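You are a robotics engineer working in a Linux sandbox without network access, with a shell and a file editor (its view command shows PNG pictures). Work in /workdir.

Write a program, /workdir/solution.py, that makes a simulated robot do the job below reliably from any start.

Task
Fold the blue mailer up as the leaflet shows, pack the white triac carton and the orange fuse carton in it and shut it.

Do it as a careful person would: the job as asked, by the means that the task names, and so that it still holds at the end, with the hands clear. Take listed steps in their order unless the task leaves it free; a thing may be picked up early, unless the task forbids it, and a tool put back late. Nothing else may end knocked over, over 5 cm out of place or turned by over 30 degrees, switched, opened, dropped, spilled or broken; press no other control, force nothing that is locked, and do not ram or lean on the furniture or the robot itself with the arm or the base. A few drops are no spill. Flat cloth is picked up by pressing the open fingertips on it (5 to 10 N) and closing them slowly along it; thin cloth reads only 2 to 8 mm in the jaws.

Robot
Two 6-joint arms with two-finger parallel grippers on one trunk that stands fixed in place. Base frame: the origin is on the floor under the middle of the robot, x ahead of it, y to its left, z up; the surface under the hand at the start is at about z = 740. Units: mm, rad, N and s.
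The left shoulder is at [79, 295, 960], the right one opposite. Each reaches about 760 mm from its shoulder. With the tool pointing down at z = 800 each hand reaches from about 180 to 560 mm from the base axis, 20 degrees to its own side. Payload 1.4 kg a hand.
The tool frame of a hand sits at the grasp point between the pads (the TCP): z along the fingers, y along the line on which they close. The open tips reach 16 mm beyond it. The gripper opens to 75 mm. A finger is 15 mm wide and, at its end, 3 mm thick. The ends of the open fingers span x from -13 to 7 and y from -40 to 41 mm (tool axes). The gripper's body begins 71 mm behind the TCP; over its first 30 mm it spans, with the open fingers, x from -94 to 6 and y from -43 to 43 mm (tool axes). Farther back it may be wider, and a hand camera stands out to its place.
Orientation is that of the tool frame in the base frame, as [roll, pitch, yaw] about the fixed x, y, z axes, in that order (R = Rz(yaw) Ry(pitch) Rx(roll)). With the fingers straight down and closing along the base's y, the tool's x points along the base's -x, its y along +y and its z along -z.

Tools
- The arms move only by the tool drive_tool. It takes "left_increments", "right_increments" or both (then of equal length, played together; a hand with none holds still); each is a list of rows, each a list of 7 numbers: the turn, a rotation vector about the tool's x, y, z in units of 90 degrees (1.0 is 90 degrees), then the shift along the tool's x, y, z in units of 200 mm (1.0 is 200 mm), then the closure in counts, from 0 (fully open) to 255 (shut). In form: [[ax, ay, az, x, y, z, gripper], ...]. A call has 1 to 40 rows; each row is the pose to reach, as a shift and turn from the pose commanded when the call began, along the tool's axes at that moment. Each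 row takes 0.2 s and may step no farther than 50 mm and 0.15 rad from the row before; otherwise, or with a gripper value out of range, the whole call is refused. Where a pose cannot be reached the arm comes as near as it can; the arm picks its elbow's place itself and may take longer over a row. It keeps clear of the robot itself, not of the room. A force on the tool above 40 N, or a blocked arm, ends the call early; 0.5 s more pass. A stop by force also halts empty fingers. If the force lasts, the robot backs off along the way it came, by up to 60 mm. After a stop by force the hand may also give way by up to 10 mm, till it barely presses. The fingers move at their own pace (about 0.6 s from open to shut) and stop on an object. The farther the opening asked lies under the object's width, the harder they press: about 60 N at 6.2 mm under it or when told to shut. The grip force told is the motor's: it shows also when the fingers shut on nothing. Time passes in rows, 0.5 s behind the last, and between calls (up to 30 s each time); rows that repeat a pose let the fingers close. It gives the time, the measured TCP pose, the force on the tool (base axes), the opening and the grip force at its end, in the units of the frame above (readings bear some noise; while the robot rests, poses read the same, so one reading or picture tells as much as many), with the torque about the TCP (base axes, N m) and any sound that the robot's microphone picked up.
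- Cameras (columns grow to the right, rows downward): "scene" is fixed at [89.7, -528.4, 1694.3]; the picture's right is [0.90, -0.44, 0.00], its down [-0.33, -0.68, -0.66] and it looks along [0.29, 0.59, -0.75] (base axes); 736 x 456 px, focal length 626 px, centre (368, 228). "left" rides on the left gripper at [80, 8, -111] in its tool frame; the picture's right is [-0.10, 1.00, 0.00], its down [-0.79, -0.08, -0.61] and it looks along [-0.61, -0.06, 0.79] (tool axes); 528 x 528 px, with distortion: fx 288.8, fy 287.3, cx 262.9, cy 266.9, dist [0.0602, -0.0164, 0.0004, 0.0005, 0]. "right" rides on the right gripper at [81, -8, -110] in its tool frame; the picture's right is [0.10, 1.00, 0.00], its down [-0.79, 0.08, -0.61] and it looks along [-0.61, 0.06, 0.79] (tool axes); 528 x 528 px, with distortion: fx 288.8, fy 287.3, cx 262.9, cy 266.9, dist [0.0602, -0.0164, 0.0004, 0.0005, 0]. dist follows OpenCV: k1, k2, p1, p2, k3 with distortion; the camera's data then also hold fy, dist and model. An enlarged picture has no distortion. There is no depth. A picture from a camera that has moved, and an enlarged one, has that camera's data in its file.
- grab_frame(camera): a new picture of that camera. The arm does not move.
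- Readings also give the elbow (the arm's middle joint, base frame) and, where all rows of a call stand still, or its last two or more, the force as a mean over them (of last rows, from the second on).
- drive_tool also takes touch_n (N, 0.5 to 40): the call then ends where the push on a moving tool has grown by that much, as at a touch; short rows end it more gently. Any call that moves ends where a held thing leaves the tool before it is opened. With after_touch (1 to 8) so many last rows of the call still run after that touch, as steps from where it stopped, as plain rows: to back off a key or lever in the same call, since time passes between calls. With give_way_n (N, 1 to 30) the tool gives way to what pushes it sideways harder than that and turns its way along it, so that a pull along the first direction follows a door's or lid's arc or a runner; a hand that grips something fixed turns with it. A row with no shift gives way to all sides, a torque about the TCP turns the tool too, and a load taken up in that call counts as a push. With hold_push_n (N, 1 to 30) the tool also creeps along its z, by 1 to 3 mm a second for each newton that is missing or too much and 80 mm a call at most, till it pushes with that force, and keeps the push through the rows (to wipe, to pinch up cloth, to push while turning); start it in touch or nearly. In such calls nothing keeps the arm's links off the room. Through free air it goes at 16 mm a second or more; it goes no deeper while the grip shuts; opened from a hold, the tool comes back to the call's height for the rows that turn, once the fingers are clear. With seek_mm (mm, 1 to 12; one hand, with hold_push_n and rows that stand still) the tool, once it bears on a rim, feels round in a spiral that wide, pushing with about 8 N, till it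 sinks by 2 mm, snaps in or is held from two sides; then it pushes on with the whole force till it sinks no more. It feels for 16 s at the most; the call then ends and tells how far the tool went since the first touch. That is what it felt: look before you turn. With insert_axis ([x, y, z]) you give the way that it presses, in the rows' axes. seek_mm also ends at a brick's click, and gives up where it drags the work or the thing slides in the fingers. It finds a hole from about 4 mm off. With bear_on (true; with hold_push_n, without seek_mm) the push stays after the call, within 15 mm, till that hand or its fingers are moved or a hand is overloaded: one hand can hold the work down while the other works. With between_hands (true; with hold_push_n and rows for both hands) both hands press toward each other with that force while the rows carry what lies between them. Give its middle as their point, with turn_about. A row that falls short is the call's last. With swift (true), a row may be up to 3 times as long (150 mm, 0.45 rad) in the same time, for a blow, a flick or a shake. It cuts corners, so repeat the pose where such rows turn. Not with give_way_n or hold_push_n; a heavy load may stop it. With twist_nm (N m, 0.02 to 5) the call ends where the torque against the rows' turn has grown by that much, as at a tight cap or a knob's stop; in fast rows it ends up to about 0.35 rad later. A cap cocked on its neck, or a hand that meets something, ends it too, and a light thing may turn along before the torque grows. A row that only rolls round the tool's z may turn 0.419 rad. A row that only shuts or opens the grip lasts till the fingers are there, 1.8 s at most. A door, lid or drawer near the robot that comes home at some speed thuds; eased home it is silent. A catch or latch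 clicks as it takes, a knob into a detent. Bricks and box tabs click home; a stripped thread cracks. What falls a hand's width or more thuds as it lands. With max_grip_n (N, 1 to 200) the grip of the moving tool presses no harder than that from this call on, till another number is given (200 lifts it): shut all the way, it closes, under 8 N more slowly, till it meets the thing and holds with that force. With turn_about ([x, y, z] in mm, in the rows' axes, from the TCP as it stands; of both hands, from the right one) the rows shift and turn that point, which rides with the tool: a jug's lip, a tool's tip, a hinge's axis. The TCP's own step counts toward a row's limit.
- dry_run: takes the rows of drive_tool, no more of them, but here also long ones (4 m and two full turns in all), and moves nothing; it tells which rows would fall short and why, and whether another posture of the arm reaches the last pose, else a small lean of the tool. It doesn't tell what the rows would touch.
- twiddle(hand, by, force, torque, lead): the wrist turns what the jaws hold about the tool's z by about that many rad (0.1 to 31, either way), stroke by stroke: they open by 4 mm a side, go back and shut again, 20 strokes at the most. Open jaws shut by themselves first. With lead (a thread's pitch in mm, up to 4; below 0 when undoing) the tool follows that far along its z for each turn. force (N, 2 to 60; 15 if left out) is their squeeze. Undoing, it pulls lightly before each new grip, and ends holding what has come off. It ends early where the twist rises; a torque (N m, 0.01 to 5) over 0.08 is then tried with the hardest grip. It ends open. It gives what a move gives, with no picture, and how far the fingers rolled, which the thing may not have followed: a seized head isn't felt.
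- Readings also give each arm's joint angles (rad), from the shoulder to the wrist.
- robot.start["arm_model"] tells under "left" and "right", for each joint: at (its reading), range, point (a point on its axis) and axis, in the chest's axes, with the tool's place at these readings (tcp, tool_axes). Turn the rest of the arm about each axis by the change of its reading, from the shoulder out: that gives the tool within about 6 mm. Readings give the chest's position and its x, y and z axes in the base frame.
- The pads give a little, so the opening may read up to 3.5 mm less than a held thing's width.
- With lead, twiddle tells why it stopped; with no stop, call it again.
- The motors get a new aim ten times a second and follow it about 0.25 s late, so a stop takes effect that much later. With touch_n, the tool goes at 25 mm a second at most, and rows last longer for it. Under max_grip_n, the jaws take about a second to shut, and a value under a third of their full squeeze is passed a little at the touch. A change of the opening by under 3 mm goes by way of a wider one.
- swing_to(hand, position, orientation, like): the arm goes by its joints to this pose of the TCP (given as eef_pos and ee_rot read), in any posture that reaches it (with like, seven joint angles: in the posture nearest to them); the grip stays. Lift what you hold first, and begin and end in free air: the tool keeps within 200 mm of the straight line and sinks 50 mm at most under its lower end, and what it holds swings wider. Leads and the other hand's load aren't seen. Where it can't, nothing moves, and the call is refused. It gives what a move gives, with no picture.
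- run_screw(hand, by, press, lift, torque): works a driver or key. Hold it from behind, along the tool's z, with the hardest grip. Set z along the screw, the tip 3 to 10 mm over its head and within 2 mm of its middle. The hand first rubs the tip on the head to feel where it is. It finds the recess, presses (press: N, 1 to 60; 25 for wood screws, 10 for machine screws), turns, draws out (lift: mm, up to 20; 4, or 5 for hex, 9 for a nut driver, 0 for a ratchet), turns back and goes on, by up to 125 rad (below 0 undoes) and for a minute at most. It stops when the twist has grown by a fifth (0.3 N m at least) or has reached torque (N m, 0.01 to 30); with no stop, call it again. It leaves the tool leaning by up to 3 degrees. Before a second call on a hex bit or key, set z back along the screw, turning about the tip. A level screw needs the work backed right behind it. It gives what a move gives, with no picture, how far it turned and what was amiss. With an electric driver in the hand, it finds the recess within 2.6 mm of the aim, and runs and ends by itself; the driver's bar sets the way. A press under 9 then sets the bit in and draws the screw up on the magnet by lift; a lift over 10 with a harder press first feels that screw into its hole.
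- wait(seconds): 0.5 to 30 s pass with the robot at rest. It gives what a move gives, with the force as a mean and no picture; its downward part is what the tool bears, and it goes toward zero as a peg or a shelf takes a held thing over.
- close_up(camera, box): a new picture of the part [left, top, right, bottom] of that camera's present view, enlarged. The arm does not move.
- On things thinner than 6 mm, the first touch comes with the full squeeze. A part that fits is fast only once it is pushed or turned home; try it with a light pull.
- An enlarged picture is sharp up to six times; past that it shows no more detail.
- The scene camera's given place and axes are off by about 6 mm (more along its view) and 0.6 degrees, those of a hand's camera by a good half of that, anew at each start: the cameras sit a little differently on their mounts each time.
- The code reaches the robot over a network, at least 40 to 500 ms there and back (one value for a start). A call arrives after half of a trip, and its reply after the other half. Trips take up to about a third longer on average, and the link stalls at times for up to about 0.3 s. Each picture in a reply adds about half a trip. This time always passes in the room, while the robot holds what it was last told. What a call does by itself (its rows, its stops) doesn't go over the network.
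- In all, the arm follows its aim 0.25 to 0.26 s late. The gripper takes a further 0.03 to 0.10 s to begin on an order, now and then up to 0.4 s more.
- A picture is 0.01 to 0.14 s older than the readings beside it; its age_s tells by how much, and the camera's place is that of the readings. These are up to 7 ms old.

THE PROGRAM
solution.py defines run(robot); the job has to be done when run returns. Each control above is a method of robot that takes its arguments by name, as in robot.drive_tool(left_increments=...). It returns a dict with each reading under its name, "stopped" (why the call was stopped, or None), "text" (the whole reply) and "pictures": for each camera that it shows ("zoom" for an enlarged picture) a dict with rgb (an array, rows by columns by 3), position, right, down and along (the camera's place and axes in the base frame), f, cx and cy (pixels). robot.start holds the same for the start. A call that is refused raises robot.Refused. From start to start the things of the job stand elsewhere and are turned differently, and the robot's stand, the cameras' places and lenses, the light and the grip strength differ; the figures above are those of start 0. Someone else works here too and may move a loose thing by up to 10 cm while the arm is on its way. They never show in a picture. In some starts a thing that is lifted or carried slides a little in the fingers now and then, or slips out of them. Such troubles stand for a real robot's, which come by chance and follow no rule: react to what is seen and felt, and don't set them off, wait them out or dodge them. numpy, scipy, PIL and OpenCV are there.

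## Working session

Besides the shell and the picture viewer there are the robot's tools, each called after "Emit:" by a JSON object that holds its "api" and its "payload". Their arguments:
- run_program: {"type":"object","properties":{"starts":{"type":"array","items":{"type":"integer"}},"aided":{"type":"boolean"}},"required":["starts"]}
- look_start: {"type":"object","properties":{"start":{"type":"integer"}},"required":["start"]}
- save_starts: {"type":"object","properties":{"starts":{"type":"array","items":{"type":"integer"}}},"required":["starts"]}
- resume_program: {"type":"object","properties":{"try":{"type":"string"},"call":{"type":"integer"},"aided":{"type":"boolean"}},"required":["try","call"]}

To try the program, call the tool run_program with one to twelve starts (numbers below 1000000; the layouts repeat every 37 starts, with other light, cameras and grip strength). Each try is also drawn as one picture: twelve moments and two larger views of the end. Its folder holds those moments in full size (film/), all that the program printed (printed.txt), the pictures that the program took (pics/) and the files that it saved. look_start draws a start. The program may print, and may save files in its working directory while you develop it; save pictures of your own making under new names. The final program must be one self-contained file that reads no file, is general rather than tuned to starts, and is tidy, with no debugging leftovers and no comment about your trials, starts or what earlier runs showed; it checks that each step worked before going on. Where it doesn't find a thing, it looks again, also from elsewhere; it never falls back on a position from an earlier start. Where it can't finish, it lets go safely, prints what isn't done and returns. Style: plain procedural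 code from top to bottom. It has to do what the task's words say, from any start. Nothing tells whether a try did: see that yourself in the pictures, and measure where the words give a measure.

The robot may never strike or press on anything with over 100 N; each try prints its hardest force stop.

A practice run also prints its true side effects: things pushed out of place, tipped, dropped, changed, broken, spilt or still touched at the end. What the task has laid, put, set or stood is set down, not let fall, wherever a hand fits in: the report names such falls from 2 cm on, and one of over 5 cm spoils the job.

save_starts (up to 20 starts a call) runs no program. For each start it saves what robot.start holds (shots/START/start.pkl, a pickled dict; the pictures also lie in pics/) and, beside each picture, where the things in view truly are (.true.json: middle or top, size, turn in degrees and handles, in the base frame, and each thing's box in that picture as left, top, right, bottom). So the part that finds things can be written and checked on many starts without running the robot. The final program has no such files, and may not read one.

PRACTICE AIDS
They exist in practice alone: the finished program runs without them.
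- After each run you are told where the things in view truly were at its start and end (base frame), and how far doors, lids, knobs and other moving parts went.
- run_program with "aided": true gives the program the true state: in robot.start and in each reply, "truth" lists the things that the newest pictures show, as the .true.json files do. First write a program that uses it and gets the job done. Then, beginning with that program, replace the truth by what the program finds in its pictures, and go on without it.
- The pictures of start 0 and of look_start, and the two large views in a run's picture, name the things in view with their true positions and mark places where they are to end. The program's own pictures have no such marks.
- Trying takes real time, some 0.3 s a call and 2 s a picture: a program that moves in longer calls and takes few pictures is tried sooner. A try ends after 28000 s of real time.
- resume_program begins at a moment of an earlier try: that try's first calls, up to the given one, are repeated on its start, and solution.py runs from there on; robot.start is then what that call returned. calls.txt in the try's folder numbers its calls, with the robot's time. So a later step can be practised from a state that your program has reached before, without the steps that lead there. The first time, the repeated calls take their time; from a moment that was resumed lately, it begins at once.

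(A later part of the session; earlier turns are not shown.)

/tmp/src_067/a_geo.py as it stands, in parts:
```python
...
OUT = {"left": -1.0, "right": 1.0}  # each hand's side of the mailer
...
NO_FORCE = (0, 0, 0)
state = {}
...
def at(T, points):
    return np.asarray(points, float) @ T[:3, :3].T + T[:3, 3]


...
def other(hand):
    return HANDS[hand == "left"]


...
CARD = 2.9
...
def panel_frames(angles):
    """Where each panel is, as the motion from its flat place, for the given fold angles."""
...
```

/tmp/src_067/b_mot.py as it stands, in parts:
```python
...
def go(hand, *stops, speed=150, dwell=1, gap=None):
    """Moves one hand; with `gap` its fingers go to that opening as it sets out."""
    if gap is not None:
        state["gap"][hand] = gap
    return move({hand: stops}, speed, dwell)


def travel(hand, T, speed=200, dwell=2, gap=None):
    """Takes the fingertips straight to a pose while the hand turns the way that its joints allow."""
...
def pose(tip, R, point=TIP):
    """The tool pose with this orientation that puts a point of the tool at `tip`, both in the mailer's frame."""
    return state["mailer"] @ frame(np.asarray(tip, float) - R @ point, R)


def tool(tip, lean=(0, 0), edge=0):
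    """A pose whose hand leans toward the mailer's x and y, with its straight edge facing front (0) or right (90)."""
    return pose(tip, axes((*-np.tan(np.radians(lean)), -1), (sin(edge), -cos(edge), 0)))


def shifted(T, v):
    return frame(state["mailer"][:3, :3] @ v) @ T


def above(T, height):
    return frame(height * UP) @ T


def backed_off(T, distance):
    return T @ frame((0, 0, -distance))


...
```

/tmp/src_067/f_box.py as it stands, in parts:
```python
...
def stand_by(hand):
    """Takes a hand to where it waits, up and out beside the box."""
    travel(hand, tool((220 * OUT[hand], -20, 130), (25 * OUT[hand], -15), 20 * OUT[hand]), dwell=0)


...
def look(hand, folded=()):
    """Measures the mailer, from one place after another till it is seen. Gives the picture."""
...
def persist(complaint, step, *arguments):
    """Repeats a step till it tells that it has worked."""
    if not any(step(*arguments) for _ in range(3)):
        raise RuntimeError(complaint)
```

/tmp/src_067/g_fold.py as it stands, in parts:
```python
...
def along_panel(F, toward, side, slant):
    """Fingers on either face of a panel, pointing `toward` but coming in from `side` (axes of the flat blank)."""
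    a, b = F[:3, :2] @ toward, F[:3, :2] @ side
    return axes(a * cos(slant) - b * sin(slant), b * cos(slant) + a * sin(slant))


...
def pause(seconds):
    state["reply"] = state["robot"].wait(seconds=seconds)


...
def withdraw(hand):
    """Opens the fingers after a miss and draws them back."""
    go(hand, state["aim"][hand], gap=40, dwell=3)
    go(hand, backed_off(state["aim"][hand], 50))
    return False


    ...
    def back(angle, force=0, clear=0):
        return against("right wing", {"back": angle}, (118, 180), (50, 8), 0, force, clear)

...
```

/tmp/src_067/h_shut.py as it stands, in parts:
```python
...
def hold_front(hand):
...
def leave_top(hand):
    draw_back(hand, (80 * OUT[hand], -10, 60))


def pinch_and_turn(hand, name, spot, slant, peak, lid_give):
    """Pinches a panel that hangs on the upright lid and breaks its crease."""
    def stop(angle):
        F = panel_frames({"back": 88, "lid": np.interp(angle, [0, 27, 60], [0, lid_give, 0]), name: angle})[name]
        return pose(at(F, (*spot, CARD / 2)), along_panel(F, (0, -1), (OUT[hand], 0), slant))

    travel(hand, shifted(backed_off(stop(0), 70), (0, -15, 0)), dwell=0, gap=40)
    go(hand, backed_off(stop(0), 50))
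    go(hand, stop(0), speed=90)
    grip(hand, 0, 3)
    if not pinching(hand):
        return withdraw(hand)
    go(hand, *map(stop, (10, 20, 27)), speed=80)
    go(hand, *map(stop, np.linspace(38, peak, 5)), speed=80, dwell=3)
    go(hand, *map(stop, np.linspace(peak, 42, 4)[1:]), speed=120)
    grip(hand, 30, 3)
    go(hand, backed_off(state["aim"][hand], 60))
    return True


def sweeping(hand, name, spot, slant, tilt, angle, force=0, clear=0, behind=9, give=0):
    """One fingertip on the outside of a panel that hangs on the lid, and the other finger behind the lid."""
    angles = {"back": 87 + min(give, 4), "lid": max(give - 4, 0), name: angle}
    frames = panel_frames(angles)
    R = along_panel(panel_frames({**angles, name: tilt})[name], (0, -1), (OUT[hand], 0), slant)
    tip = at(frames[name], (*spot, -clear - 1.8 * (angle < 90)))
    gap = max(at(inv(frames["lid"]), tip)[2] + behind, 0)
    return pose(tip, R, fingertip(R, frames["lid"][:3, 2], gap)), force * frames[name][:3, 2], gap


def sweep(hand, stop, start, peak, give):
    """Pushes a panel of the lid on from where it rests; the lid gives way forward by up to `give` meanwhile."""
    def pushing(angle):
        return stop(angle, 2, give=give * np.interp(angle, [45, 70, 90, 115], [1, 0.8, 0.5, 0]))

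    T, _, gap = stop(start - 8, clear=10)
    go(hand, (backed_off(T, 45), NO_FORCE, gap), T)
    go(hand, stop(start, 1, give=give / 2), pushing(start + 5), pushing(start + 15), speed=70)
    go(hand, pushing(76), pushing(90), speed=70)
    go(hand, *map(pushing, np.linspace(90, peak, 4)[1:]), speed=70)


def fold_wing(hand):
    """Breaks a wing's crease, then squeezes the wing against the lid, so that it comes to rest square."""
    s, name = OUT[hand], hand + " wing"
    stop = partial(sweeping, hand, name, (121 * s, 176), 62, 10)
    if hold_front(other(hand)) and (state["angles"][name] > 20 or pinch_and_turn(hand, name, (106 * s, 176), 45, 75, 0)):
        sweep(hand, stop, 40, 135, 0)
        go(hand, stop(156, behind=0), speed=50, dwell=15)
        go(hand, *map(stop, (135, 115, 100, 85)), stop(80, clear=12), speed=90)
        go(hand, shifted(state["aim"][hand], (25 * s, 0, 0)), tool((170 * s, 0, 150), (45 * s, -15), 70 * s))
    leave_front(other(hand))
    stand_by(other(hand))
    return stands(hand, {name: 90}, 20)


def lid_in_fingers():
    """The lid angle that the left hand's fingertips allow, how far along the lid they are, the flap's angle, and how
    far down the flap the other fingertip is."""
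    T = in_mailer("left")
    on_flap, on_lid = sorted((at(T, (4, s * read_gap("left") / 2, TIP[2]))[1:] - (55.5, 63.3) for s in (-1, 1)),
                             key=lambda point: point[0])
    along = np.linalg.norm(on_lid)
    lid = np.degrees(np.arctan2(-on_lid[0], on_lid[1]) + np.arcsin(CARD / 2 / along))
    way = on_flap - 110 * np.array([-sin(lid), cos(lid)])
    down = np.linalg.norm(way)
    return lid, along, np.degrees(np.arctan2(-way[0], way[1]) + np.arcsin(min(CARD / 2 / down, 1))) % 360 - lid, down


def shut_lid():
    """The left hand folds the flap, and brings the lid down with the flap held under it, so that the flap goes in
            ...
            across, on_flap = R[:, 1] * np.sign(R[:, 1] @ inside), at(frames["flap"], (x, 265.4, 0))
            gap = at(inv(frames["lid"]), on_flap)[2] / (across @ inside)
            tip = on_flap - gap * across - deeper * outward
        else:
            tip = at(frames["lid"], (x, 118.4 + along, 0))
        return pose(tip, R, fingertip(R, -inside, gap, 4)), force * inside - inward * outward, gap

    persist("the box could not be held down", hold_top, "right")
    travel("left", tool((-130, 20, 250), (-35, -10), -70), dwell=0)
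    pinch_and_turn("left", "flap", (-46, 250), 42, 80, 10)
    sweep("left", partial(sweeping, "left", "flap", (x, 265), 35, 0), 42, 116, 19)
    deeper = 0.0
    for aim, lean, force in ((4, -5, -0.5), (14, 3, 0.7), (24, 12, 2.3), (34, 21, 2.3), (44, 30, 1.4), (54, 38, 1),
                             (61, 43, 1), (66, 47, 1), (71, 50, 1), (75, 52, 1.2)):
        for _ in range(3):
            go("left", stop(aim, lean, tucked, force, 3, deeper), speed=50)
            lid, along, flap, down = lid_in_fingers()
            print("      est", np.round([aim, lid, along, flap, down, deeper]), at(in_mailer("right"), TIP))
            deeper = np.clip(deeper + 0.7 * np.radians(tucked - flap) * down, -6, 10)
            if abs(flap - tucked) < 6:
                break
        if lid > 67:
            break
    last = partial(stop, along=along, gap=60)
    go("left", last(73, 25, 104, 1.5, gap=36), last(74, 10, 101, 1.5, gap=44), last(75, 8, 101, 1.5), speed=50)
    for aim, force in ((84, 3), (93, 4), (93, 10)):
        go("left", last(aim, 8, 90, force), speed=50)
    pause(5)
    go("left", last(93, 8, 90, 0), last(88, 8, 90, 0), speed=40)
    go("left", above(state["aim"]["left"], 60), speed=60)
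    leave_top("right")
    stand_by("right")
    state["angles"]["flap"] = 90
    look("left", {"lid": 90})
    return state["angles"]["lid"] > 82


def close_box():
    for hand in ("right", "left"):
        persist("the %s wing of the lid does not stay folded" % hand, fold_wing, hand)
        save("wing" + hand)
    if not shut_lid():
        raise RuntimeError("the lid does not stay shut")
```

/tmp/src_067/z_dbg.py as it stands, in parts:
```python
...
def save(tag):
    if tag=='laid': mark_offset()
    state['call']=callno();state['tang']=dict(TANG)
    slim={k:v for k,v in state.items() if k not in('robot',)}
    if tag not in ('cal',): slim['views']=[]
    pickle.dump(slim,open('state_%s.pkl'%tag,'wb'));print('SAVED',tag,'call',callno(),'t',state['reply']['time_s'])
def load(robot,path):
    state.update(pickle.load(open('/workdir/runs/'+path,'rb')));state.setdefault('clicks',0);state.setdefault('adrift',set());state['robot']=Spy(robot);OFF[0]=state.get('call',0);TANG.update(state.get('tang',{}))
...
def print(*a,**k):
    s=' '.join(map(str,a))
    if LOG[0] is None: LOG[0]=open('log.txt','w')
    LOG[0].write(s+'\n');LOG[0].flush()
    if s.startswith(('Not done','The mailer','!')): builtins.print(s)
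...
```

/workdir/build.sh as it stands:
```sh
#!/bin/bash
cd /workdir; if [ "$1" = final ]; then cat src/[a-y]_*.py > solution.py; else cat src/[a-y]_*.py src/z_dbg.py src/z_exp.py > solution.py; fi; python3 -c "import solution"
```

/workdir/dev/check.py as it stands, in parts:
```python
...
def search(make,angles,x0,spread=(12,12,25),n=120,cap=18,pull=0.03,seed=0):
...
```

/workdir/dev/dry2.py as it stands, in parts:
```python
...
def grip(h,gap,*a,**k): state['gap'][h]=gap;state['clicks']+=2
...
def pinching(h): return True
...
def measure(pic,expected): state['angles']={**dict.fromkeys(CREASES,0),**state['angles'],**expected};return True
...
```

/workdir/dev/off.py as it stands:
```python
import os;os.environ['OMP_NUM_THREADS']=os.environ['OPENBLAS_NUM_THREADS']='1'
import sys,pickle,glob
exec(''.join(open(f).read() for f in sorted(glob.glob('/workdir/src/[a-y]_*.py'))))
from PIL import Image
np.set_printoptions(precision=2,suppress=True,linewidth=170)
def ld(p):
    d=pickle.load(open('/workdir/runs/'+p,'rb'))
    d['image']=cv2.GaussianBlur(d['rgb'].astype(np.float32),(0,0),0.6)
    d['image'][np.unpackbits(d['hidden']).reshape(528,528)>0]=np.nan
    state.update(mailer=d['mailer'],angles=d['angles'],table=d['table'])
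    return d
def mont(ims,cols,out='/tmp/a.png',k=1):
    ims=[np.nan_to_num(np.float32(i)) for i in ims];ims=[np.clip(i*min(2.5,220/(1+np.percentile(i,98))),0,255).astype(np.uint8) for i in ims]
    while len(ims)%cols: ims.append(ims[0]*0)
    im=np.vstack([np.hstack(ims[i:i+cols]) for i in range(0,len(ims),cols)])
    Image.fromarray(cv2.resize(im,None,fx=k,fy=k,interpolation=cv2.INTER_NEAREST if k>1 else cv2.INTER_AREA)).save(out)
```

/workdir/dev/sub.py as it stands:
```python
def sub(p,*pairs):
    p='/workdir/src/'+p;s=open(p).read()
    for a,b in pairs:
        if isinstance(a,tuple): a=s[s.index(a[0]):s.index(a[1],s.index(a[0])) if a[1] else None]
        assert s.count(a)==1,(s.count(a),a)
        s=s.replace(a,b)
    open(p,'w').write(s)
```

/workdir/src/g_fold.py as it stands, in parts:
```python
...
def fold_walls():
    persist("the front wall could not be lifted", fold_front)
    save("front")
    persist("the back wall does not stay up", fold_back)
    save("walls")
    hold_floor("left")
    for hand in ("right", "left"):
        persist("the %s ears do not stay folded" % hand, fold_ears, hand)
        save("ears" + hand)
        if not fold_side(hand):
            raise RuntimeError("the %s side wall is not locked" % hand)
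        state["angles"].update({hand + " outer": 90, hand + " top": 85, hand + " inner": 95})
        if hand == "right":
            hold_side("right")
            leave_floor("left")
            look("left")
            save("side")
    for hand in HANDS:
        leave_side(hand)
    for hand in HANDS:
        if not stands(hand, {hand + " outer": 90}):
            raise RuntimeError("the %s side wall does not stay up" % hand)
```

View /tmp/a.png

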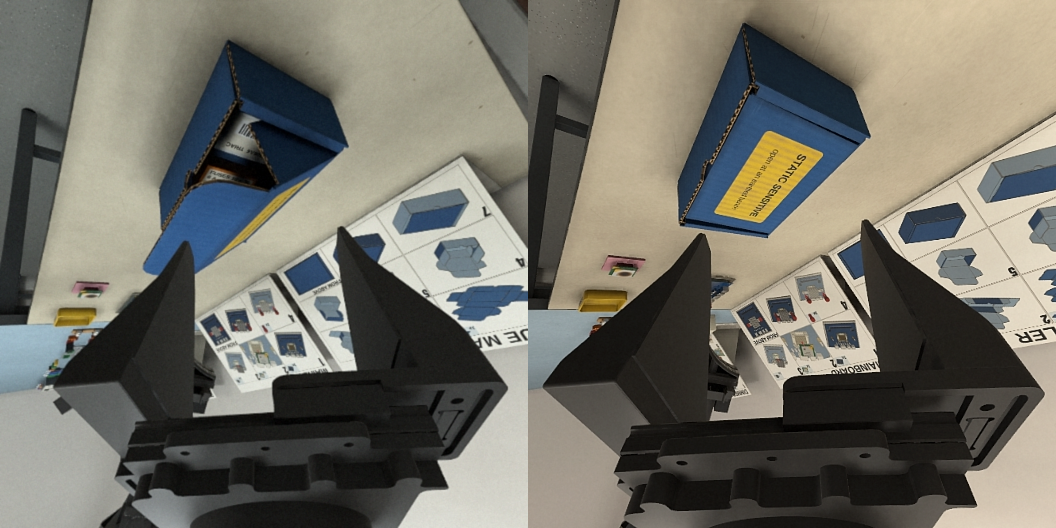

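```bash
cd /workdir; cat > /tmp/e.py <<'E'
exec(open('dev/sub.py').read())
sub('h_shut.py',(('def pinch_and_turn(','def sweeping('),'''def pinch_and_turn(hand, name, spot, slant, *stages):
    """Pinches a panel that hangs on the lid, takes it through stages of the lid's angle and its own, and lets go."""
    def stop(lid, angle):
        F = panel_frames({"back": 88, "lid": lid, name: angle})[name]
        pull = 0.15 * np.clip(lid, -20, 0) * np.array([0, -1, 0])
        return pose(at(F, (*spot, CARD / 2)), along_panel(F, (0, -1), (OUT[hand], 0), slant)), pull

    T = stop(*stages[0])[0]
    travel(hand, shifted(backed_off(T, 70), (0, -15, 0)), dwell=0, gap=40 + stages[0][0] / 2)
    go(hand, backed_off(T, 50))
    go(hand, T, speed=90)
    grip(hand, 0, 3)
    if not pinching(hand):
        return withdraw(hand)
    for first, last in zip(stages, stages[1:]):
        way = np.linspace(first, last, int(np.abs(np.subtract(last, first)).max() / 10) + 2)[1:]
        go(hand, *(stop(*angles) for angles in way), speed=80, dwell=3)
    grip(hand, 30, 3)
    go(hand, backed_off(state["aim"][hand], 60))
    return True


'''),
('''def sweeping(''','''def sweeping('''),
('''angles = {"back": 87 + min(give, 4), "lid": max(give - 4, 0), name: angle}''','''angles = {"back": 87 + np.clip(give, 0, 4), "lid": give - np.clip(give, 0, 4), name: angle}'''),
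(('def sweep(hand','def fold_wing'),'''def sweep(hand, stop, start, peak, lid=0, give=0):
    """Pushes a panel of the lid on from where both rest; the lid gives way forward by up to `give` meanwhile."""
    def pushing(angle):
        return stop(angle, 2, give=np.interp(angle, [start, start + 10, 90, 115], [lid, lid + give, give, 0]))

    T, _, gap = stop(start - 8, clear=10, give=lid)
    go(hand, (backed_off(T, 45), NO_FORCE, gap), T)
    go(hand, stop(start, 1, give=lid), pushing(start + 5), pushing(start + 15), speed=70)
    go(hand, *map(pushing, np.linspace(start + 15, 95, 3)[1:]), speed=70)
    go(hand, *map(pushing, np.linspace(95, peak, 4)[1:]), speed=70)


'''),
('''    if hold_front(other(hand)) and (state["angles"][name] > 20 or pinch_and_turn(hand, name, (106 * s, 176), 45, 75, 0)):
        sweep(hand, stop, 40, 135, 0)''','''    if hold_front(other(hand)) and (state["angles"][name] > 20 or pinch_and_turn(
            hand, name, (106 * s, 176), 45, (0, 0), (0, 27), (0, 75), (0, 42))):
        sweep(hand, stop, 40, 135)'''),
('''def lid_in_fingers():''','''def fold_flap():
    """Creases the flap as far as the wrist can turn, and further by leaning the lid back."""
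    lid, flap = state["angles"]["lid"], state["angles"]["flap"]
    lean = np.interp(lid, [10, 50], [22, 40])
    travel("left", tool((-130, 20, 250), (-35, -10), -70), dwell=0)
    pinch_and_turn("left", "flap", (-20, 250), 42, (lid, min(flap, 52 - lid)), (10, 27), (0, 60), (-lean, 80 + lean),
                   (0, 36 + lean))
    look("left", {"lid": 0, "flap": 55})
    return state["angles"]["flap"] > 48 and abs(state["angles"]["lid"]) < 20


def lid_in_fingers():'''),
('''    travel("left", tool((-130, 20, 250), (-35, -10), -70), dwell=0)
    pinch_and_turn("left", "flap", (-46, 250), 42, 80, 10)
    sweep("left", partial(sweeping, "left", "flap", (x, 265), 35, 0), 42, 116, 19)
''','''    persist("the flap does not stay folded", fold_flap)
    travel("left", tool((-130, 20, 250), (-35, -10), -70), dwell=0)
    sweep("left", partial(sweeping, "left", "flap", (x, 266), 35, 0), state["angles"]["flap"], 116,
          state["angles"]["back"] - 87 + state["angles"]["lid"], 8)
'''),
('''    look("left", {"lid": 90})
    return state["angles"]["lid"] > 82
''','''    pic = look("left", {"lid": 90})
    if state["angles"]["lid"] > 82:
        return True
    measure(pic, {"lid": 55, "flap": 35})
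    return False
'''),
('''    if not shut_lid():
        raise RuntimeError("the lid does not stay shut")''','''    persist("the lid does not stay shut", shut_lid)'''))
E
cat dev/sub.py; python3 /tmp/e.py; grep -n "def sweeping" src/h_shut.py
cat > src/z_exp.py <<'E'
def run(robot):
    load(robot,'065_start8/state_wingleft.pkl');state['reply']=robot.start
    print('!',shut_lid())
E
./build.sh; timeout 600 python3 dev/dry2.py "[(359,128,-88),(401,118,-88)]" | grep -E "^\(|shut|flap|wing"
```

```text
def sub(p,*pairs):
    p='/workdir/src/'+p;s=open(p).read()
    for a,b in pairs:
        if isinstance(a,tuple): a=s[s.index(a[0]):s.index(a[1],s.index(a[0])) if a[1] else None]
        assert s.count(a)==1,(s.count(a),a)
        s=s.replace(a,b)
    open(p,'w').write(s)
131:def sweeping(hand, name, spot, slant, tilt, angle, force=0, clear=0, behind=9, give=0):
(359, 128, -88)
fold_wing leave_front draw_back l:1353 12 | joint 7
(401, 118, -88)
```

```bash
cd /workdir; python3 - <<'E'
exec(open('dev/sub.py').read())
sub('h_shut.py',('35, 0), state["angles"]["flap"], 116,','35, 0), min(state["angles"]["flap"], 75), 116,'))
E
./build.sh
```

```text
(no output)
```

Emit:
{"api": "resume_program", "payload": {"try": "065_start8", "call": 406, "aided": true}}

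```text
start 8: the program ran to its end; ended at 1027 s after 46 calls; force stops 0; side effects: none; picture: runs/068_start8/film.png
truly, at the start (base frame, mm): blue mailer middle [296.0, 40.0, 741.0], turned -97.0 degrees; white triac carton middle [394.0, -252.0, 749.0], turned -95.0 degrees; blue mailer inside top [300.0, 40.0, 743.0], turned -97.0 degrees; orange fuse carton middle [291.0, -244.0, 749.0], turned 77.0 degrees; blue mailer right inner wall middle [273.0, -150.0, 741.0], turned to 0.0 degrees (shut 90.0, open 0.0); blue mailer right wall top middle [277.0, -117.0, 741.0], turned to 0.0 degrees (shut 90.0, open 0.0); blue mailer right outer wall middle [281.0, -83.0, 741.0], turned to -0.0 degrees (shut 90.0, open 0.0); blue mailer right back ear middle [367.0, -84.0, 741.0], turned to 0.0 degrees (shut 90.0, open 0.0); scorched processor middle [285.0, -325.0, 757.0], turned -90.0 degrees; blue mailer right front ear middle [197.0, -63.0, 741.0], turned to -0.0 degrees (shut 90.0, open 0.0); chip stand middle [285.0, -325.0, 747.0], turned -90.0 degrees; blue mailer left inner wall middle [320.0, 230.0, 741.0], turned to 0.0 degrees (shut 90.0, open 0.0); blue mailer right lid wing middle [455.0, -85.0, 741.0], turned to 0.0 degrees (shut 90.0, open 0.0); red thumb nut middle [453.0, -370.0, 790.0], turned -90.0 degrees; blue mailer left wall top middle [316.0, 197.0, 741.0], turned to 0.0 degrees (shut 90.0, open 0.0); blue mailer back wall middle [383.0, 29.0, 741.0], turned to -0.0 degrees (shut 90.0, open 0.0)
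truly, at the end (base frame, mm): white triac carton middle [368.0, 159.0, 752.0], turned -180.0 degrees; blue mailer left wall top middle [363.0, 217.0, 803.0], turned to 81.2 degrees (shut 90.0, open 0.0); blue mailer right wall top middle [365.0, 36.0, 803.0], turned to 81.9 degrees (shut 90.0, open 0.0); blue mailer left outer wall middle [363.0, 220.0, 772.0], turned to 89.6 degrees (shut 90.0, open 0.0); blue mailer left front ear middle [331.0, 216.0, 772.0], turned to 89.5 degrees (shut 90.0, open 0.0); blue mailer left inner wall middle [364.0, 213.0, 774.0], turned to 98.1 degrees (shut 90.0, open 0.0); blue mailer right outer wall middle [365.0, 33.0, 772.0], turned to 89.6 degrees (shut 90.0, open 0.0); blue mailer right front ear middle [332.0, 36.0, 772.0], turned to 89.5 degrees (shut 90.0, open 0.0); blue mailer left lid wing middle [364.0, 205.0, 778.0], turned to 97.6 degrees (shut 90.0, open 0.0); blue mailer right inner wall middle [365.0, 40.0, 773.0], turned to 97.3 degrees (shut 90.0, open 0.0); blue mailer right lid wing middle [365.0, 45.0, 778.0], turned to 92.6 degrees (shut 90.0, open 0.0); blue mailer lid middle [364.0, 126.0, 800.0], turned to 91.1 degrees (shut 90.0, open 0.0); blue mailer tuck flap middle [310.0, 126.0, 771.0], turned to 88.4 degrees (shut 90.0, open 0.0); blue mailer front wall middle [306.0, 126.0, 772.0], turned to 87.3 degrees (shut 90.0, open 0.0); blue mailer back wall middle [420.0, 127.0, 772.0], turned to 91.3 degrees (shut 90.0, open 0.0); scorched processor middle [285.0, -325.0, 757.0], turned -90.0 degrees
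truly, parts that move: blue mailer right inner wall turns from 90 (shut) to 0 (open) degrees: 0 at the start, 0 to 97.5 on the way, 97.3 at the end; blue mailer right wall top turns from 90 (shut) to 0 (open) degrees: 0 at the start, 0 to 81.9 on the way, 81.9 at the end; blue mailer right outer wall turns from 90 (shut) to 0 (open) degrees: -0 at the start, -0 to 90.4 on the way, 89.6 at the end; blue mailer right back ear turns from 90 (shut) to 0 (open) degrees: 0 at the start, 0 to 90 on the way, 89.5 at the end; blue mailer right front ear turns from 90 (shut) to 0 (open) degrees: -0 at the start, -0 to 90 on the way, 89.5 at the end; blue mailer left inner wall turns from 90 (shut) to 0 (open) degrees: 0 at the start, 0 to 98.3 on the way, 98.1 at the end; blue mailer right lid wing turns from 90 (shut) to 0 (open) degrees: 0 at the start, 0 to 92.7 on the way, 92.6 at the end; blue mailer left wall top turns from 90 (shut) to 0 (open) degrees: 0 at the start, 0 to 81.2 on the way, 81.2 at the end
! True
```

```bash
cd /workdir; cut -c1-150 runs/068_start8/log.txt | head -48
```

```text
hold_top:1764 #407 r [139 -11 113] off [ 1 -1 -1] F [0 0 0] g0.0/42 blue[363, 126, 741, -89, 0] LfrontE=90 Linner=98 Lwing=98 Louter=90 Ltop=81 RbackE
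hold_top:1765 #408 r [88  0 74] off [0 0 0] F [0 0 0] g0.0/42 back=87 front=87
press_down:1346 #409 r [87  0 72] off [-1  0  2] F [0 0 0] g0.0/42 
press_down:1347 #410 r [91 -4 61] off [ 2 -4 -3] F [  0   0 -15] g0.0/42 
fold_flap:1843 #411 l [-131   18  248] off [-1 -2 -2] F [0 0 1] g74.9/0 
pinch_and_turn:1788 #412 l [-67  52 245] off [ 0 -1 -2] F [0 0 1] g39.0/0 
pinch_and_turn:1789 #413 l [-53  66 231] off [ 1 -1 -1] F [0 0 0] g39.0/0 
pinch_and_turn:1790 #414 l [-19  66 193] off [ 1  0 -2] F [-1  0  1] g39.0/0 
pinch_and_turn:1791 #415 l [-19  65 191] off [ 1 -1 -4] F [-1  0  2] g2.2/56 flap=2
pinch_and_turn:1796 #416 l [-20  25 185] off [ 0 -6 -4] F [1 1 0] g2.2/56 lid=14 flap=21
pinch_and_turn:1796 #417 l [-20  44 182] off [ 0 -1 -2] F [-1 -2  1] g2.2/56 lid=1 flap=58
pinch_and_turn:1796 #418 l [-20  82 171] off [0 0 2] F [ 1  5 -1] g2.2/56 back=84 lid=-12 flap=95
pinch_and_turn:1796 #419 l [-20  42 183] off [ 0 -3 -3] F [ 1  2 -1] g2.2/56 lid=9 flap=52
pinch_and_turn:1797 #420 l [-20  42 183] off [ 0 -2 -2] F [ 1  2 -1] g30.1/0 lid=2
pinch_and_turn:1798 #421 l [-60  10 211] off [0 2 1] F [-1 -2  0] g30.1/0 flap=49
view_box:1279 #422 l [-102  -70  181] off [ 0  0 -2] F [ 0 -1  2] g74.9/0 
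  MEASURE #423 l True moved [ 1.5  0.4 -0.4] {'lid': -3, 'flap': 56} err [ 2.4  2.5 -0.4]
stand_by:1272 #424 l [-221  -21  129] off [-1 -1 -1] F [0 0 0] g74.9/0 
shut_lid:1882 #425 l [-130   19  248] off [ 0 -1 -2] F [0 0 0] g74.9/0 
sweep:1818 #426 l [ 11  73 207] off [-1 -1 -1] F [0 0 0] g29.4/0 
sweep:1819 #427 l [ 10  38 186] off [-2 -2 -2] F [ 0 -1 -1] g45.1/0 back=88 lid=10 flap=62
sweep:1820 #428 l [ 10  35 172] off [-2 -1  2] F [ 1  1 -3] g47.7/0 flap=89
sweep:1821 #429 l [ 10  49 164] off [-2 -4  5] F [ 1  2 -5] g44.8/1 lid=4 flap=110
shut_lid:1889 #430 l [ 11  35 157] off [-3 -3  1] F [ 1  1 -4] g35.5/1 lid=5 flap=114
      est [  4.   3.  91. 114.  36.   0.] [90.6 -5.7 60.9]
shut_lid:1889 #431 l [ 12  22 152] off [-2 -1  2] F [ 1  1 -5] g35.8/3 lid=13 flap=116
      est [ 14.  11.  89. 116.  37.   2.] [90.6 -5.7 60.9]
shut_lid:1889 #432 l [ 13  -4 139] off [ -1 -12  -2] F [ 1  1 -4] g34.9/2 back=91 lid=26 flap=114
      est [ 24.  29.  88. 110.  33.   2.] [90.6 -5.7 60.9]
shut_lid:1889 #433 l [ 13  -5 135] off [ -1 -14  -4] F [ 1  1 -5] g35.2/3 lid=28 flap=116
      est [ 24.  31.  84. 114.  33.   5.] [90.6 -5.7 60.9]
shut_lid:1889 #434 l [ 13 -16 123] off [ -1 -14  -5] F [ 2  4 -7] g35.5/5 lid=38
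      est [ 34.  41.  84. 113.  33.   7.] [90.6 -5.7 60.9]
shut_lid:1889 #435 l [ 11 -24 110] off [ -3 -14  -6] F [  4   8 -10] g35.8/6 lid=49
      est [ 44.  51.  82. 115.  34.   9.] [90.7 -5.6 60.9]
   NOTE #436 ['stopped in row 3 (left hand): the held thing left the tool; the commanded pose is now the measured one']
shut_lid:1889 #437 l [ 11 -31  90] off [ -3 -14 -12] F [ 1  4 -3] g35.5/4 lid=63
      est [ 54.  64.  80. 116.  32.  10.] [89.5 -4.8 61.4]
shut_lid:1889 #438 l [ 11 -32  81] off [ -3 -11 -12] F [-1  2  1] g37.1/10 lid=68
      est [ 61.  70.  78. 117.  34.  10.] [89.5 -5.  61.2]
shut_lid:1898 #439 l [ 13 -42  86] off [-2  6  0] F [-1 -3  2] g60.5/1 flap=102
shut_lid:1900 #440 l [ 13 -46  73] off [-1  4 -1] F [-1 -2  0] g60.5/1 lid=79 flap=98
shut_lid:1900 #441 l [ 12 -48  59] off [-2  4 -3] F [-1 -2 -1] g60.5/0 lid=91 flap=88
shut_lid:1900 #442 l [ 11 -50  57] off [-3  2 -5] F [-2 -2 -4] g60.5/1 
shut_lid:1902 #444 l [ 11 -51  67] off [-3  1 -1] F [ 0 -1  1] g60.2/0 
shut_lid:1903 #445 l [ 12 -49 129] off [-2  3  0] F [ 0 -1  1] g60.2/0 
draw_back:1353 #446 r [169 -12 124] off [ 0 -1  0] F [1 0 1] g0.0/42 
stand_by:1272 #448 r [220 -19 130] off [0 1 0] F [ 0  0 -1] g0.0/42 
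```

```bash
cd /workdir; cat > dev/esttab.py <<'E'
import sys,re,numpy as np
for d in sys.argv[1:]:
    out=[];g=''
    for l in open(d+'/log.txt'):
        m=re.search(r'^shut_lid.* F \[ *(-?\d+) +(-?\d+) +(-?\d+)\] g([\d.]+)/(\d+)',l)
        if m: g='%s,%s'%(m[2],m[3])
        if 'est [' in l:
            v=[int(float(x)) for x in l.split('[')[1].split(']')[0].split()]
            out.append('%d:%+d/%d d%d F%s'%(v[0],v[1]-v[0],v[3],v[5],g))
    print(d[5:],' | '.join(out))
E
python3 dev/esttab.py runs/067_start{11,16,19,38,39,44,46} runs/068*
cat > /tmp/t2.py <<'E'
exec(open('/workdir/dev/off.py').read())
d=ld('068_start8/shot423.pkl');print(d['tang']['back'],d['tang']['lid'],d['tang']['flap'])
for ex in ({"lid":0,"flap":55},{"lid":0,"flap":35},{"lid":0,"flap":75},{"lid":10,"flap":10}):
    d=ld('068_start8/shot423.pkl');ok=measure(d,ex);print(ex,ok,state['angles']['back'],state['angles']['lid'],state['angles']['flap'])
mont([d['rgb']],1)
E
python3 /tmp/t2.py
```

```text
067_start11 4:+1/111 d0 F2,-6 | 4:+1/115 d3 F2,-5 | 14:-1/120 d4 F1,-4 | 24:-1/118 d3 F0,-5 | 34:-1/118 d3 F1,-5 | 44:-2/119 d3 F3,-6 | 54:-3/121 d3 F3,-4 | 61:-3/123 d1 F-1,0 | 66:-6/120 d-1 F-2,1 | 71:-5/121 d-2 F0,-1 | 75:-5/118 d-4 F1,-2
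067_start16 4:+0/115 d0 F1,-3 | 14:-2/117 d2 F0,-3 | 24:+0/119 d2 F-1,-3 | 34:+0/118 d2 F0,-4 | 44:-1/118 d1 F1,-3 | 54:-3/123 d1 F-3,3 | 61:-7/123 d-1 F-4,2 | 66:-7/121 d-4 F-3,0 | 71:-6/114 d-5 F1,-1 | 75:-3/115 d-3 F4,-4
067_start19 4:+2/114 d0 F1,-4 | 14:-1/116 d2 F1,-5 | 24:+2/119 d3 F0,-4 | 34:+3/116 d2 F1,-4 | 44:+0/122 d3 F2,-4 | 54:-1/130 d1 F2,-4 | 54:-3/117 d-3 F4,-6 | 61:-2/115 d-3 F3,-3 | 66:-1/115 d-1 F4,-4 | 71:-2/116 d0 F6,-5
067_start38 4:+0/116 d0 F1,-3 | 14:-3/118 d1 F1,-5 | 24:-2/117 d1 F-1,-4 | 34:-2/118 d1 F0,-4 | 44:-3/118 d1 F3,-5 | 54:-8/123 d1 F3,-5 | 61:-8/124 d-1 F-2,1 | 61:-9/119 d-4 F0,-1 | 66:-8/117 d-5 F1,-1 | 71:-7/115 d-5 F3,-3 | 75:-5/116 d-4 F2,-2
067_start39 4:+3/109 d0 F2,-4 | 4:+3/116 d4 F2,-4 | 14:+1/121 d5 F1,-4 | 24:+1/120 d4 F-1,-3 | 34:+0/120 d3 F0,-4 | 44:-2/120 d2 F1,-3 | 54:-3/121 d1 F2,-3 | 61:-5/120 d0 F1,-2 | 66:-6/120 d-1 F1,-1 | 71:-7/120 d-2 F1,-1 | 75:-5/118 d-3 F1,-2
067_start44 4:+2/110 d0 F2,-4 | 4:+2/115 d3 F1,-4 | 14:+1/116 d4 F1,-4 | 24:+2/115 d5 F0,-5 | 34:+5/114 d6 F2,-6 | 44:+5/116 d8 F6,-7 | 54:+6/117 d8 F7,-7 | 61:+6/117 d9 F6,-5
067_start46 4:+1/112 d0 F2,-5 | 14:-1/116 d2 F1,-5 | 24:+1/117 d3 F0,-5 | 34:+2/118 d4 F1,-5 | 44:+1/119 d4 F2,-4 | 54:+1/121 d3 F0,0 | 61:-3/124 d2 F0,-2 | 66:-5/124 d-1 F-1,-1 | 71:-5/121 d-4 F0,-1 | 75:-5/115 d-5 F0,-1
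068_start8 4:-1/114 d0 F1,-4 | 14:-3/116 d2 F1,-5 | 24:+5/110 d2 F1,-4 | 24:+7/114 d5 F1,-5 | 34:+7/113 d7 F4,-7 | 44:+7/115 d9 F8,-10 | 54:+10/116 d10 F4,-3 | 61:+9/117 d10 F2,1
84.2 1.5 48.9
{'lid': 0, 'flap': 55} True 85.38492443022743 -2.66468707116212 55.96213741694041
{'lid': 0, 'flap': 35} True 84.70209413579202 -0.36612350001486627 -70.01035077973367
{'lid': 0, 'flap': 75} True 85.346303143872 -2.5866327289313937 55.93160707685987
{'lid': 10, 'flap': 10} True 84.6563468260094 -0.3261320919677552 -70.05287622328589
```

View /tmp/a.png

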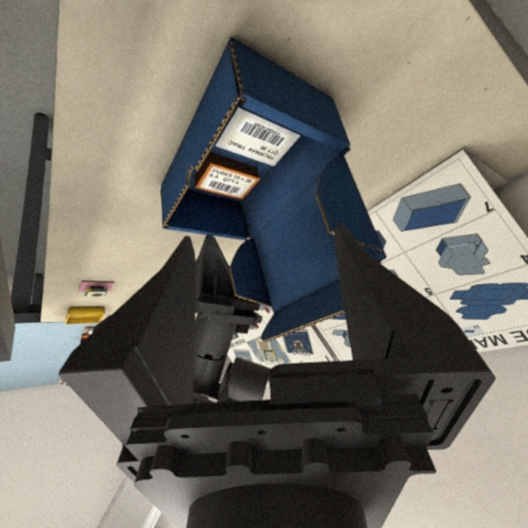

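```bash
cd /workdir; python3 - <<'E'
exec(open('dev/sub.py').read())
sub('h_shut.py',(('def fold_flap():','def lid_in_fingers'),'''def fold_flap():
    """Creases the flap as far as the wrist can turn, and further by leaning the lid back."""
    lid, flap = state["angles"]["lid"], state["angles"]["flap"]
    lean = np.interp(lid, [10, 50], [22, 42])
    travel("left", tool((-130, 20, 250), (-35, -10), -70), dwell=0)
    if pinch_and_turn("left", "flap", (-20, 250), 42, (lid, min(flap, 52 - lid)), (10, 27), (0, 60), (-lean, 80 + lean),
                      (-2, 30 + lean)):
        state["angles"].update(lid=0, flap=30 + lean)
        return True
    look("left", {"lid": lid})
    return False


'''),
('''    grip(hand, 30, 3)
    go(hand, backed_off(state["aim"][hand], 60))
    return True
''','''    held = pinching(hand)
    grip(hand, 30, 3)
    go(hand, backed_off(state["aim"][hand], 60))
    return held
'''),
(('    persist("the flap does not stay folded"','    deeper = 0.0'),'''    persist("the flap could not be folded", fold_flap)
    sweep("left", partial(sweeping, "left", "flap", (x, 266), 35, 0), state["angles"]["flap"], 116, 8)
'''),
('''def sweep(hand, stop, start, peak, lid=0, give=0):
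    """Pushes a panel of the lid on from where both rest;''','''def sweep(hand, stop, start, peak, give=0):
    """Pushes a panel of the lid on from where it rests;'''),
('[lid, lid + give, give, 0]','[0, give, give, 0]'),('clear=10, give=lid)','clear=10)'),('stop(start, 1, give=lid)','stop(start, 1)'),
('''angles = {"back": 87 + np.clip(give, 0, 4), "lid": give - np.clip(give, 0, 4), name: angle}''','''angles = {"back": 87 + min(give, 4), "lid": max(give - 4, 0), name: angle}'''),
('    deeper = 0.0\n','    deeper = harder = 0.0\n'),
('(24, 12, 2.3), (34, 21, 2.3), (44, 30, 1.4)','(24, 12, 1.6), (34, 21, 1.6), (44, 30, 1.2)'),
('stop(aim, lean, tucked, force, 3, deeper)','stop(aim, lean, tucked, force + harder, 3, deeper)'),
('''            if abs(flap - tucked) < 6:
''','''            harder = np.clip(harder + 0.18 * (aim - lid), -2.5, 1.5)
            if abs(flap - tucked) < 6 and lid < aim + 5:
'''))
E
cat > src/z_exp.py <<'E'
_sweep=sweep;N=[0]
def sweep(hand,stop,start,peak,give=0):
    N[0]+=1
    if N[0]==1:
        # sabotage: leave the flap unfolded and push the lid shut
        T=tool((12,100,215),(-35,0),-70);go('left',T,gap=0)
        for a in (0,20,40,60,75,88):
            F=panel_frames({'back':90,'lid':a})['lid'];go('left',(tool(at(F,(12,205,-1)),(-35,5),-70),2.5*F[:3,2]),speed=60) if a else go('left',tool((12,80,150),(-35,5),-70))
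        pause(5);go('left',above(state['aim']['left'],90))
        raise KeyError
    _sweep(hand,stop,start,peak,give)
def run(robot):
    load(robot,'065_start8/state_wingleft.pkl');state['reply']=robot.start
    try: shut_lid()
    except KeyError: pass
    leave_top('right');stand_by('right');state['angles']['flap']=90
    pic=look('left',{'lid':90});measure(pic,{'lid':55,'flap':35});save('failed')
    print('!',shut_lid())
E
./build.sh
```

```text
(no output)
```

Emit:
{"api": "resume_program", "payload": {"try": "065_start8", "call": 406, "aided": true}}

```text
start 8: the program crashed; ended at 1067 s after 63 calls; force stops 0; side effects: order box right roll is still touched; picture: runs/069_start8/film.png
truly, at the start (base frame, mm): blue mailer middle [296.0, 40.0, 741.0], turned -97.0 degrees; white triac carton middle [394.0, -252.0, 749.0], turned -95.0 degrees; blue mailer inside top [300.0, 40.0, 743.0], turned -97.0 degrees; orange fuse carton middle [291.0, -244.0, 749.0], turned 77.0 degrees; blue mailer right inner wall middle [273.0, -150.0, 741.0], turned to 0.0 degrees (shut 90.0, open 0.0); blue mailer right wall top middle [277.0, -117.0, 741.0], turned to 0.0 degrees (shut 90.0, open 0.0); blue mailer right outer wall middle [281.0, -83.0, 741.0], turned to -0.0 degrees (shut 90.0, open 0.0); blue mailer right back ear middle [367.0, -84.0, 741.0], turned to 0.0 degrees (shut 90.0, open 0.0); scorched processor middle [285.0, -325.0, 757.0], turned -90.0 degrees; blue mailer right front ear middle [197.0, -63.0, 741.0], turned to -0.0 degrees (shut 90.0, open 0.0); chip stand middle [285.0, -325.0, 747.0], turned -90.0 degrees; blue mailer left inner wall middle [320.0, 230.0, 741.0], turned to 0.0 degrees (shut 90.0, open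 0.0); blue mailer right lid wing middle [455.0, -85.0, 741.0], turned to 0.0 degrees (shut 90.0, open 0.0); red thumb nut middle [453.0, -370.0, 790.0], turned -90.0 degrees; blue mailer left wall top middle [316.0, 197.0, 741.0], turned to 0.0 degrees (shut 90.0, open 0.0); blue mailer back wall middle [383.0, 29.0, 741.0], turned to -0.0 degrees (shut 90.0, open 0.0)
truly, at the end (base frame, mm): blue mailer middle [363.0, 126.0, 741.0], turned -89.0 degrees; white triac carton middle [367.0, 159.0, 752.0], turned -179.0 degrees; blue mailer inside top [367.0, 126.0, 743.0], turned -89.0 degrees; orange fuse carton middle [369.0, 89.0, 752.0], turned 1.0 degrees; blue mailer right wall top middle [365.0, 37.0, 803.0], turned to 81.9 degrees (shut 90.0, open 0.0); blue mailer right lid wing middle [362.0, 45.0, 818.0], turned to 92.6 degrees (shut 90.0, open 0.0); blue mailer right outer wall middle [365.0, 33.0, 772.0], turned to 90.4 degrees (shut 90.0, open 0.0); blue mailer right inner wall middle [364.0, 40.0, 773.0], turned to 97.3 degrees (shut 90.0, open 0.0); blue mailer right front ear middle [332.0, 36.0, 772.0], turned to 90.0 degrees (shut 90.0, open 0.0); blue mailer lid middle [374.0, 127.0, 835.0], turned to 52.0 degrees (shut 90.0, open 0.0); blue mailer front wall middle [305.0, 125.0, 772.0], turned to 87.3 degrees (shut 90.0, open 0.0); blue mailer back wall middle [419.0, 127.0, 772.0], turned to 91.2 degrees (shut 90.0, open 0.0); blue mailer tuck flap middle [303.0, 125.0, 867.0], turned to 39.0 degrees (shut 90.0, open 0.0); blue mailer left wall top middle [361.0, 217.0, 803.0], turned to 81.1 degrees (shut 90.0, open 0.0); blue mailer left lid wing middle [359.0, 205.0, 818.0], turned to 97.5 degrees (shut 90.0, open 0.0); blue mailer left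 outer wall middle [361.0, 220.0, 772.0], turned to 89.6 degrees (shut 90.0, open 0.0)
truly, parts that move: blue mailer right inner wall turns from 90 (shut) to 0 (open) degrees: 0 at the start, 0 to 97.5 on the way, 97.3 at the end; blue mailer right wall top turns from 90 (shut) to 0 (open) degrees: 0 at the start, 0 to 81.9 on the way, 81.9 at the end; blue mailer right outer wall turns from 90 (shut) to 0 (open) degrees: -0 at the start, -0 to 90.4 on the way, 90.4 at the end; blue mailer right back ear turns from 90 (shut) to 0 (open) degrees: 0 at the start, 0 to 89.8 on the way, 89.5 at the end; blue mailer right front ear turns from 90 (shut) to 0 (open) degrees: -0 at the start, -0 to 90 on the way, 90 at the end; blue mailer left inner wall turns from 90 (shut) to 0 (open) degrees: 0 at the start, 0 to 98.3 on the way, 98.1 at the end; blue mailer right lid wing turns from 90 (shut) to 0 (open) degrees: 0 at the start, 0 to 92.7 on the way, 92.6 at the end; blue mailer left wall top turns from 90 (shut) to 0 (open) degrees: 0 at the start, 0 to 81.1 on the way, 81.1 at the end
Traceback (most recent call last):
  File "solution.py", line 2065, in run
    print('!',shut_lid())
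              ~~~~~~~~^^
  File "solution.py", line 1884, in shut_lid
    persist("the flap could not be folded", fold_flap)
    ~~~~~~~^^^^^^^^^^^^^^^^^^^^^^^^^^^^^^^^^^^^^^^^^^^
  File "solution.py", line 1302, in persist
    raise RuntimeError(complaint)
RuntimeError: the flap could not be folded
```

```bash
cd /workdir; cut -c1-150 runs/069_start8/log.txt | sed -n '5,200p'
```

```text
fold_flap:1844 #411 l [-131   18  247] off [-1 -2 -3] F [0 0 1] g74.9/0 
pinch_and_turn:1788 #412 l [-66  53 245] off [ 0  0 -1] F [0 0 1] g39.0/0 
pinch_and_turn:1789 #413 l [-52  67 231] off [ 1 -1  0] F [-1  0  1] g39.0/0 
pinch_and_turn:1790 #414 l [-19  67 195] off [1 0 0] F [0 0 0] g39.0/0 
pinch_and_turn:1791 #415 l [-19  66 194] off [ 1 -1  0] F [0 0 1] g2.2/56 flap=2
pinch_and_turn:1796 #416 l [-20  28 189] off [ 0 -3 -1] F [ 1  2 -1] g2.2/56 lid=13 flap=23
pinch_and_turn:1796 #417 l [-19  43 184] off [ 1 -1 -1] F [0 0 0] g2.2/56 lid=2 flap=59
pinch_and_turn:1796 #418 l [-20  81 171] off [ 0 -1  2] F [1 5 0] g2.2/56 back=84 lid=-14 flap=97
pinch_and_turn:1796 #419 l [-20  49 187] off [ 0 -1  0] F [ 1  1 -1] g2.2/56 lid=5 flap=49
pinch_and_turn:1798 #420 l [-20  50 189] off [0 0 2] F [ 2  3 -2] g30.1/0 lid=1
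pinch_and_turn:1799 #421 l [-60  19 218] off [0 1 1] F [-1 -2  1] g30.1/0 
sweep:2053 #422 l [ 11 100 214] off [-1  0 -1] F [0 0 0] g0.0/43 lid=-1
sweep:2055 #423 l [ 12  81 150] off [0 1 0] F [0 0 0] g0.0/43 
sweep:2055 #424 l [ 12  33 142] off [ 0  4 -3] F [-1 -3  1] g0.0/42 back=91 lid=16
sweep:2055 #425 l [ 12   7 129] off [ 0  4 -2] F [ 0 -2 -1] g0.0/42 lid=37
sweep:2055 #426 l [ 11 -14 107] off [-1  3 -2] F [ 0 -2 -1] g0.0/43 lid=59
sweep:2055 #427 l [ 11 -22  86] off [-1  4 -2] F [ 0 -1 -1] g0.0/42 lid=75
sweep:2055 #428 l [ 11 -25  71] off [-1  5  2] F [ 1  0 -4] g0.0/42 lid=85 flap=39
sweep:2056 #430 l [  8 -29 155] off [-4  1 -4] F [0 0 1] g0.0/42 lid=52
draw_back:1353 #431 r [169 -10 122] off [ 0  0 -2] F [1 0 0] g0.0/42 
stand_by:1272 #432 r [220 -20 129] off [ 0  0 -1] F [0 0 0] g0.0/42 
view_box:1279 #433 l [-103  -70  185] off [-1  0  2] F [ 0  1 -2] g74.9/0 
  MEASURE #434 l True moved [-0.2  0.7  0. ] {'lid': 57} err [2.1 0.9 0.1]
stand_by:1272 #435 l [-220  -21  130] off [ 0 -1  0] F [0 0 1] g74.9/0 LbackE=90
  MEASURE #435 l True moved [ 0.  -0.1 -0.2] {'lid': 38, 'flap': 98} err [ 2.2  0.9 -0.1]
SAVED failed call 435 t 997.5
hold_top:1764 #436 r [138 -11 113] off [ 0 -1 -1] F [0 0 1] g0.0/42 
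hold_top:1765 #437 r [88  0 73] off [ 0  0 -1] F [0 0 1] g0.0/42 
press_down:1346 #438 r [88 -1 70] off [ 0 -1  0] F [1 0 1] g0.0/42 
press_down:1347 #439 r [91 -5 61] off [ 2 -5 -3] F [  1   0 -15] g0.0/42 
fold_flap:1844 #440 l [-129   20  248] off [ 1  0 -2] F [-1  0  2] g74.9/0 
pinch_and_turn:1788 #441 l [-67 -77 200] off [ 0 -1  0] F [ 1  2 -1] g58.9/0 
pinch_and_turn:1789 #442 l [-53 -52 187] off [ 1 -1 -4] F [-3 -5  4] g58.9/0 
pinch_and_turn:1790 #443 l [-19 -24 162] off [ 1 -2 -5] F [-6 -9  7] g58.9/0 
pinch_and_turn:1791 #444 l [-19 -22 163] off [ 1 -1 -3] F [ -6 -10   7] g0.0/43 
withdraw:1358 #445 l [-19 -22 163] off [ 1  0 -4] F [ -7 -10   8] g40.0/0 
withdraw:1359 #446 l [-54 -49 189] off [ 0  1 -2] F [-3 -5  3] g40.0/0 
view_box:1279 #447 l [-102  -70  180] off [ 0  0 -3] F [ 0 -1  2] g74.9/0 
  MEASURE #448 l True moved [ 0.2  0.1 -0.3] {'lid': 33} err [ 2.1  1.1 -0.4]
stand_by:1272 #449 l [-220  -22  129] off [ 0 -2 -1] F [0 0 2] g74.9/0 
fold_flap:1844 #450 l [-131   20  249] off [-1  0 -1] F [0 0 0] g74.9/0 
pinch_and_turn:1788 #451 l [-68 -69 207] off [-1  0  2] F [ 3  6 -4] g56.0/0 
pinch_and_turn:1789 #452 l [-54 -43 192] off [-1 -1 -4] F [-1 -2  2] g56.0/0 
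pinch_and_turn:1790 #453 l [-22 -17 167] off [-2 -3 -5] F [ 1  3 -1] g56.0/0 
pinch_and_turn:1791 #454 l [-21 -14 169] off [-1 -1 -3] F [-1 -2  1] g0.0/35 
withdraw:1358 #455 l [-21 -14 169] off [-1 -1 -3] F [-1 -1  1] g40.0/0 
withdraw:1359 #456 l [-53 -44 195] off [ 0 -1 -1] F [-1 -2  2] g40.0/0 
view_box:1279 #457 l [-102  -71  180] off [ 0 -1 -2] F [ 0 -1  1] g74.9/0 
  MEASURE #458 l True moved [ 0.9  0.7 -0.1] {'lid': 32} err [ 1.5  2.  -0.5]
stand_by:1272 #459 l [-219  -21  127] off [ 1 -1 -3] F [-1  0  2] g74.9/0 
fold_flap:1844 #460 l [-130   20  250] off [0 0 0] F [0 0 0] g74.9/0 
pinch_and_turn:1788 #461 l [-67 -67 208] off [0 0 1] F [ 1  2 -1] g56.0/0 
pinch_and_turn:1789 #462 l [-53 -42 194] off [ 0 -1 -3] F [-1 -1  1] g56.0/0 
pinch_and_turn:1790 #463 l [-21 -15 167] off [-1 -2 -6] F [-2 -2  2] g56.0/0 
pinch_and_turn:1791 #464 l [-20 -12 170] off [ 0  1 -3] F [-4 -6  4] g0.0/43 
withdraw:1358 #465 l [-19 -12 170] off [ 1  0 -3] F [-5 -7  5] g40.0/0 
withdraw:1359 #466 l [-53 -40 198] off [0 1 1] F [-1 -1  1] g40.0/0 
view_box:1279 #467 l [-102  -70  180] off [ 0  0 -2] F [ 0 -1  2] g74.9/0 
  MEASURE #468 l True moved [-0.3  0.1  0. ] {'lid': 31} err [ 1.4  1.7 -0.5]
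stand_by:1272 #469 l [-219  -21  129] off [ 1 -1 -1] F [0 0 1] g74.9/0 
```

```bash
cd /workdir; python3 - <<'E'
exec(open('dev/sub.py').read())
sub('h_shut.py',('''        F = panel_frames({"back": 88, "lid": lid, name: angle})[name]
        pull = 0.15 * np.clip(lid, -20, 0) * np.array([0, -1, 0])
        return pose(at(F, (*spot, CARD / 2)), along_panel(F, (0, -1), (OUT[hand], 0), slant)), pull
''','''        within_wrist = min(angle, np.interp(lid, [0, 54], [80, 52]) - lid)
        F, G = (panel_frames({"back": 88, "lid": lid, name: a})[name] for a in (angle, within_wrist))
        pull = (0, np.clip(-0.15 * lid, 0, 3), 0)
        return pose(at(F, (*spot, CARD / 2)), along_panel(G, (0, -1), (OUT[hand], 0), slant)), pull
'''),('gap=40 + stages[0][0] / 2)','gap=np.interp(stages[0][0], [0, 40], [40, 75]))'),
('42, (lid, min(flap, 52 - lid)), (10, 27), (0, 60), (-lean, 80 + lean),\n                      (-2, 30 + lean)):','42, (lid, flap), (10, 27), (0, 60), (-lean, 80 + lean), (-2, 30 + lean)):'),
('''    pic = look("left", {"lid": 90})
    if state["angles"]["lid"] > 82:
        return True
    measure(pic, {"lid": 55, "flap": 35})
    return False
''','''    look("left", {"lid": 90})
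    if state["angles"]["lid"] > 82:
        return True
    state["angles"].update(lid=np.clip(state["angles"]["lid"] - 5, 48, 60), flap=45)
    return False
'''),
('''    look("left", {"lid": lid})
    return False''','''    look("left")
    return False'''))
E
cat > src/z_exp.py <<'E'
def run(robot):
    load(robot,'069_start8/state_failed.pkl');state['reply']=robot.start
    state['angles'].update(lid=52,flap=45)
    print('!',shut_lid())
E
./build.sh; tail -3 runs/069_start8/calls.txt;  head -3 runs/069_start8/calls.txt; wc -l runs/069_start8/calls.txt
```

```text
467 1063.1 s drive_tool
468 1063.4 s grab_frame
469 1066.3 s drive_tool
1 2.9 s drive_tool
2 6.0 s drive_tool
3 6.4 s grab_frame
469 runs/069_start8/calls.txt
```

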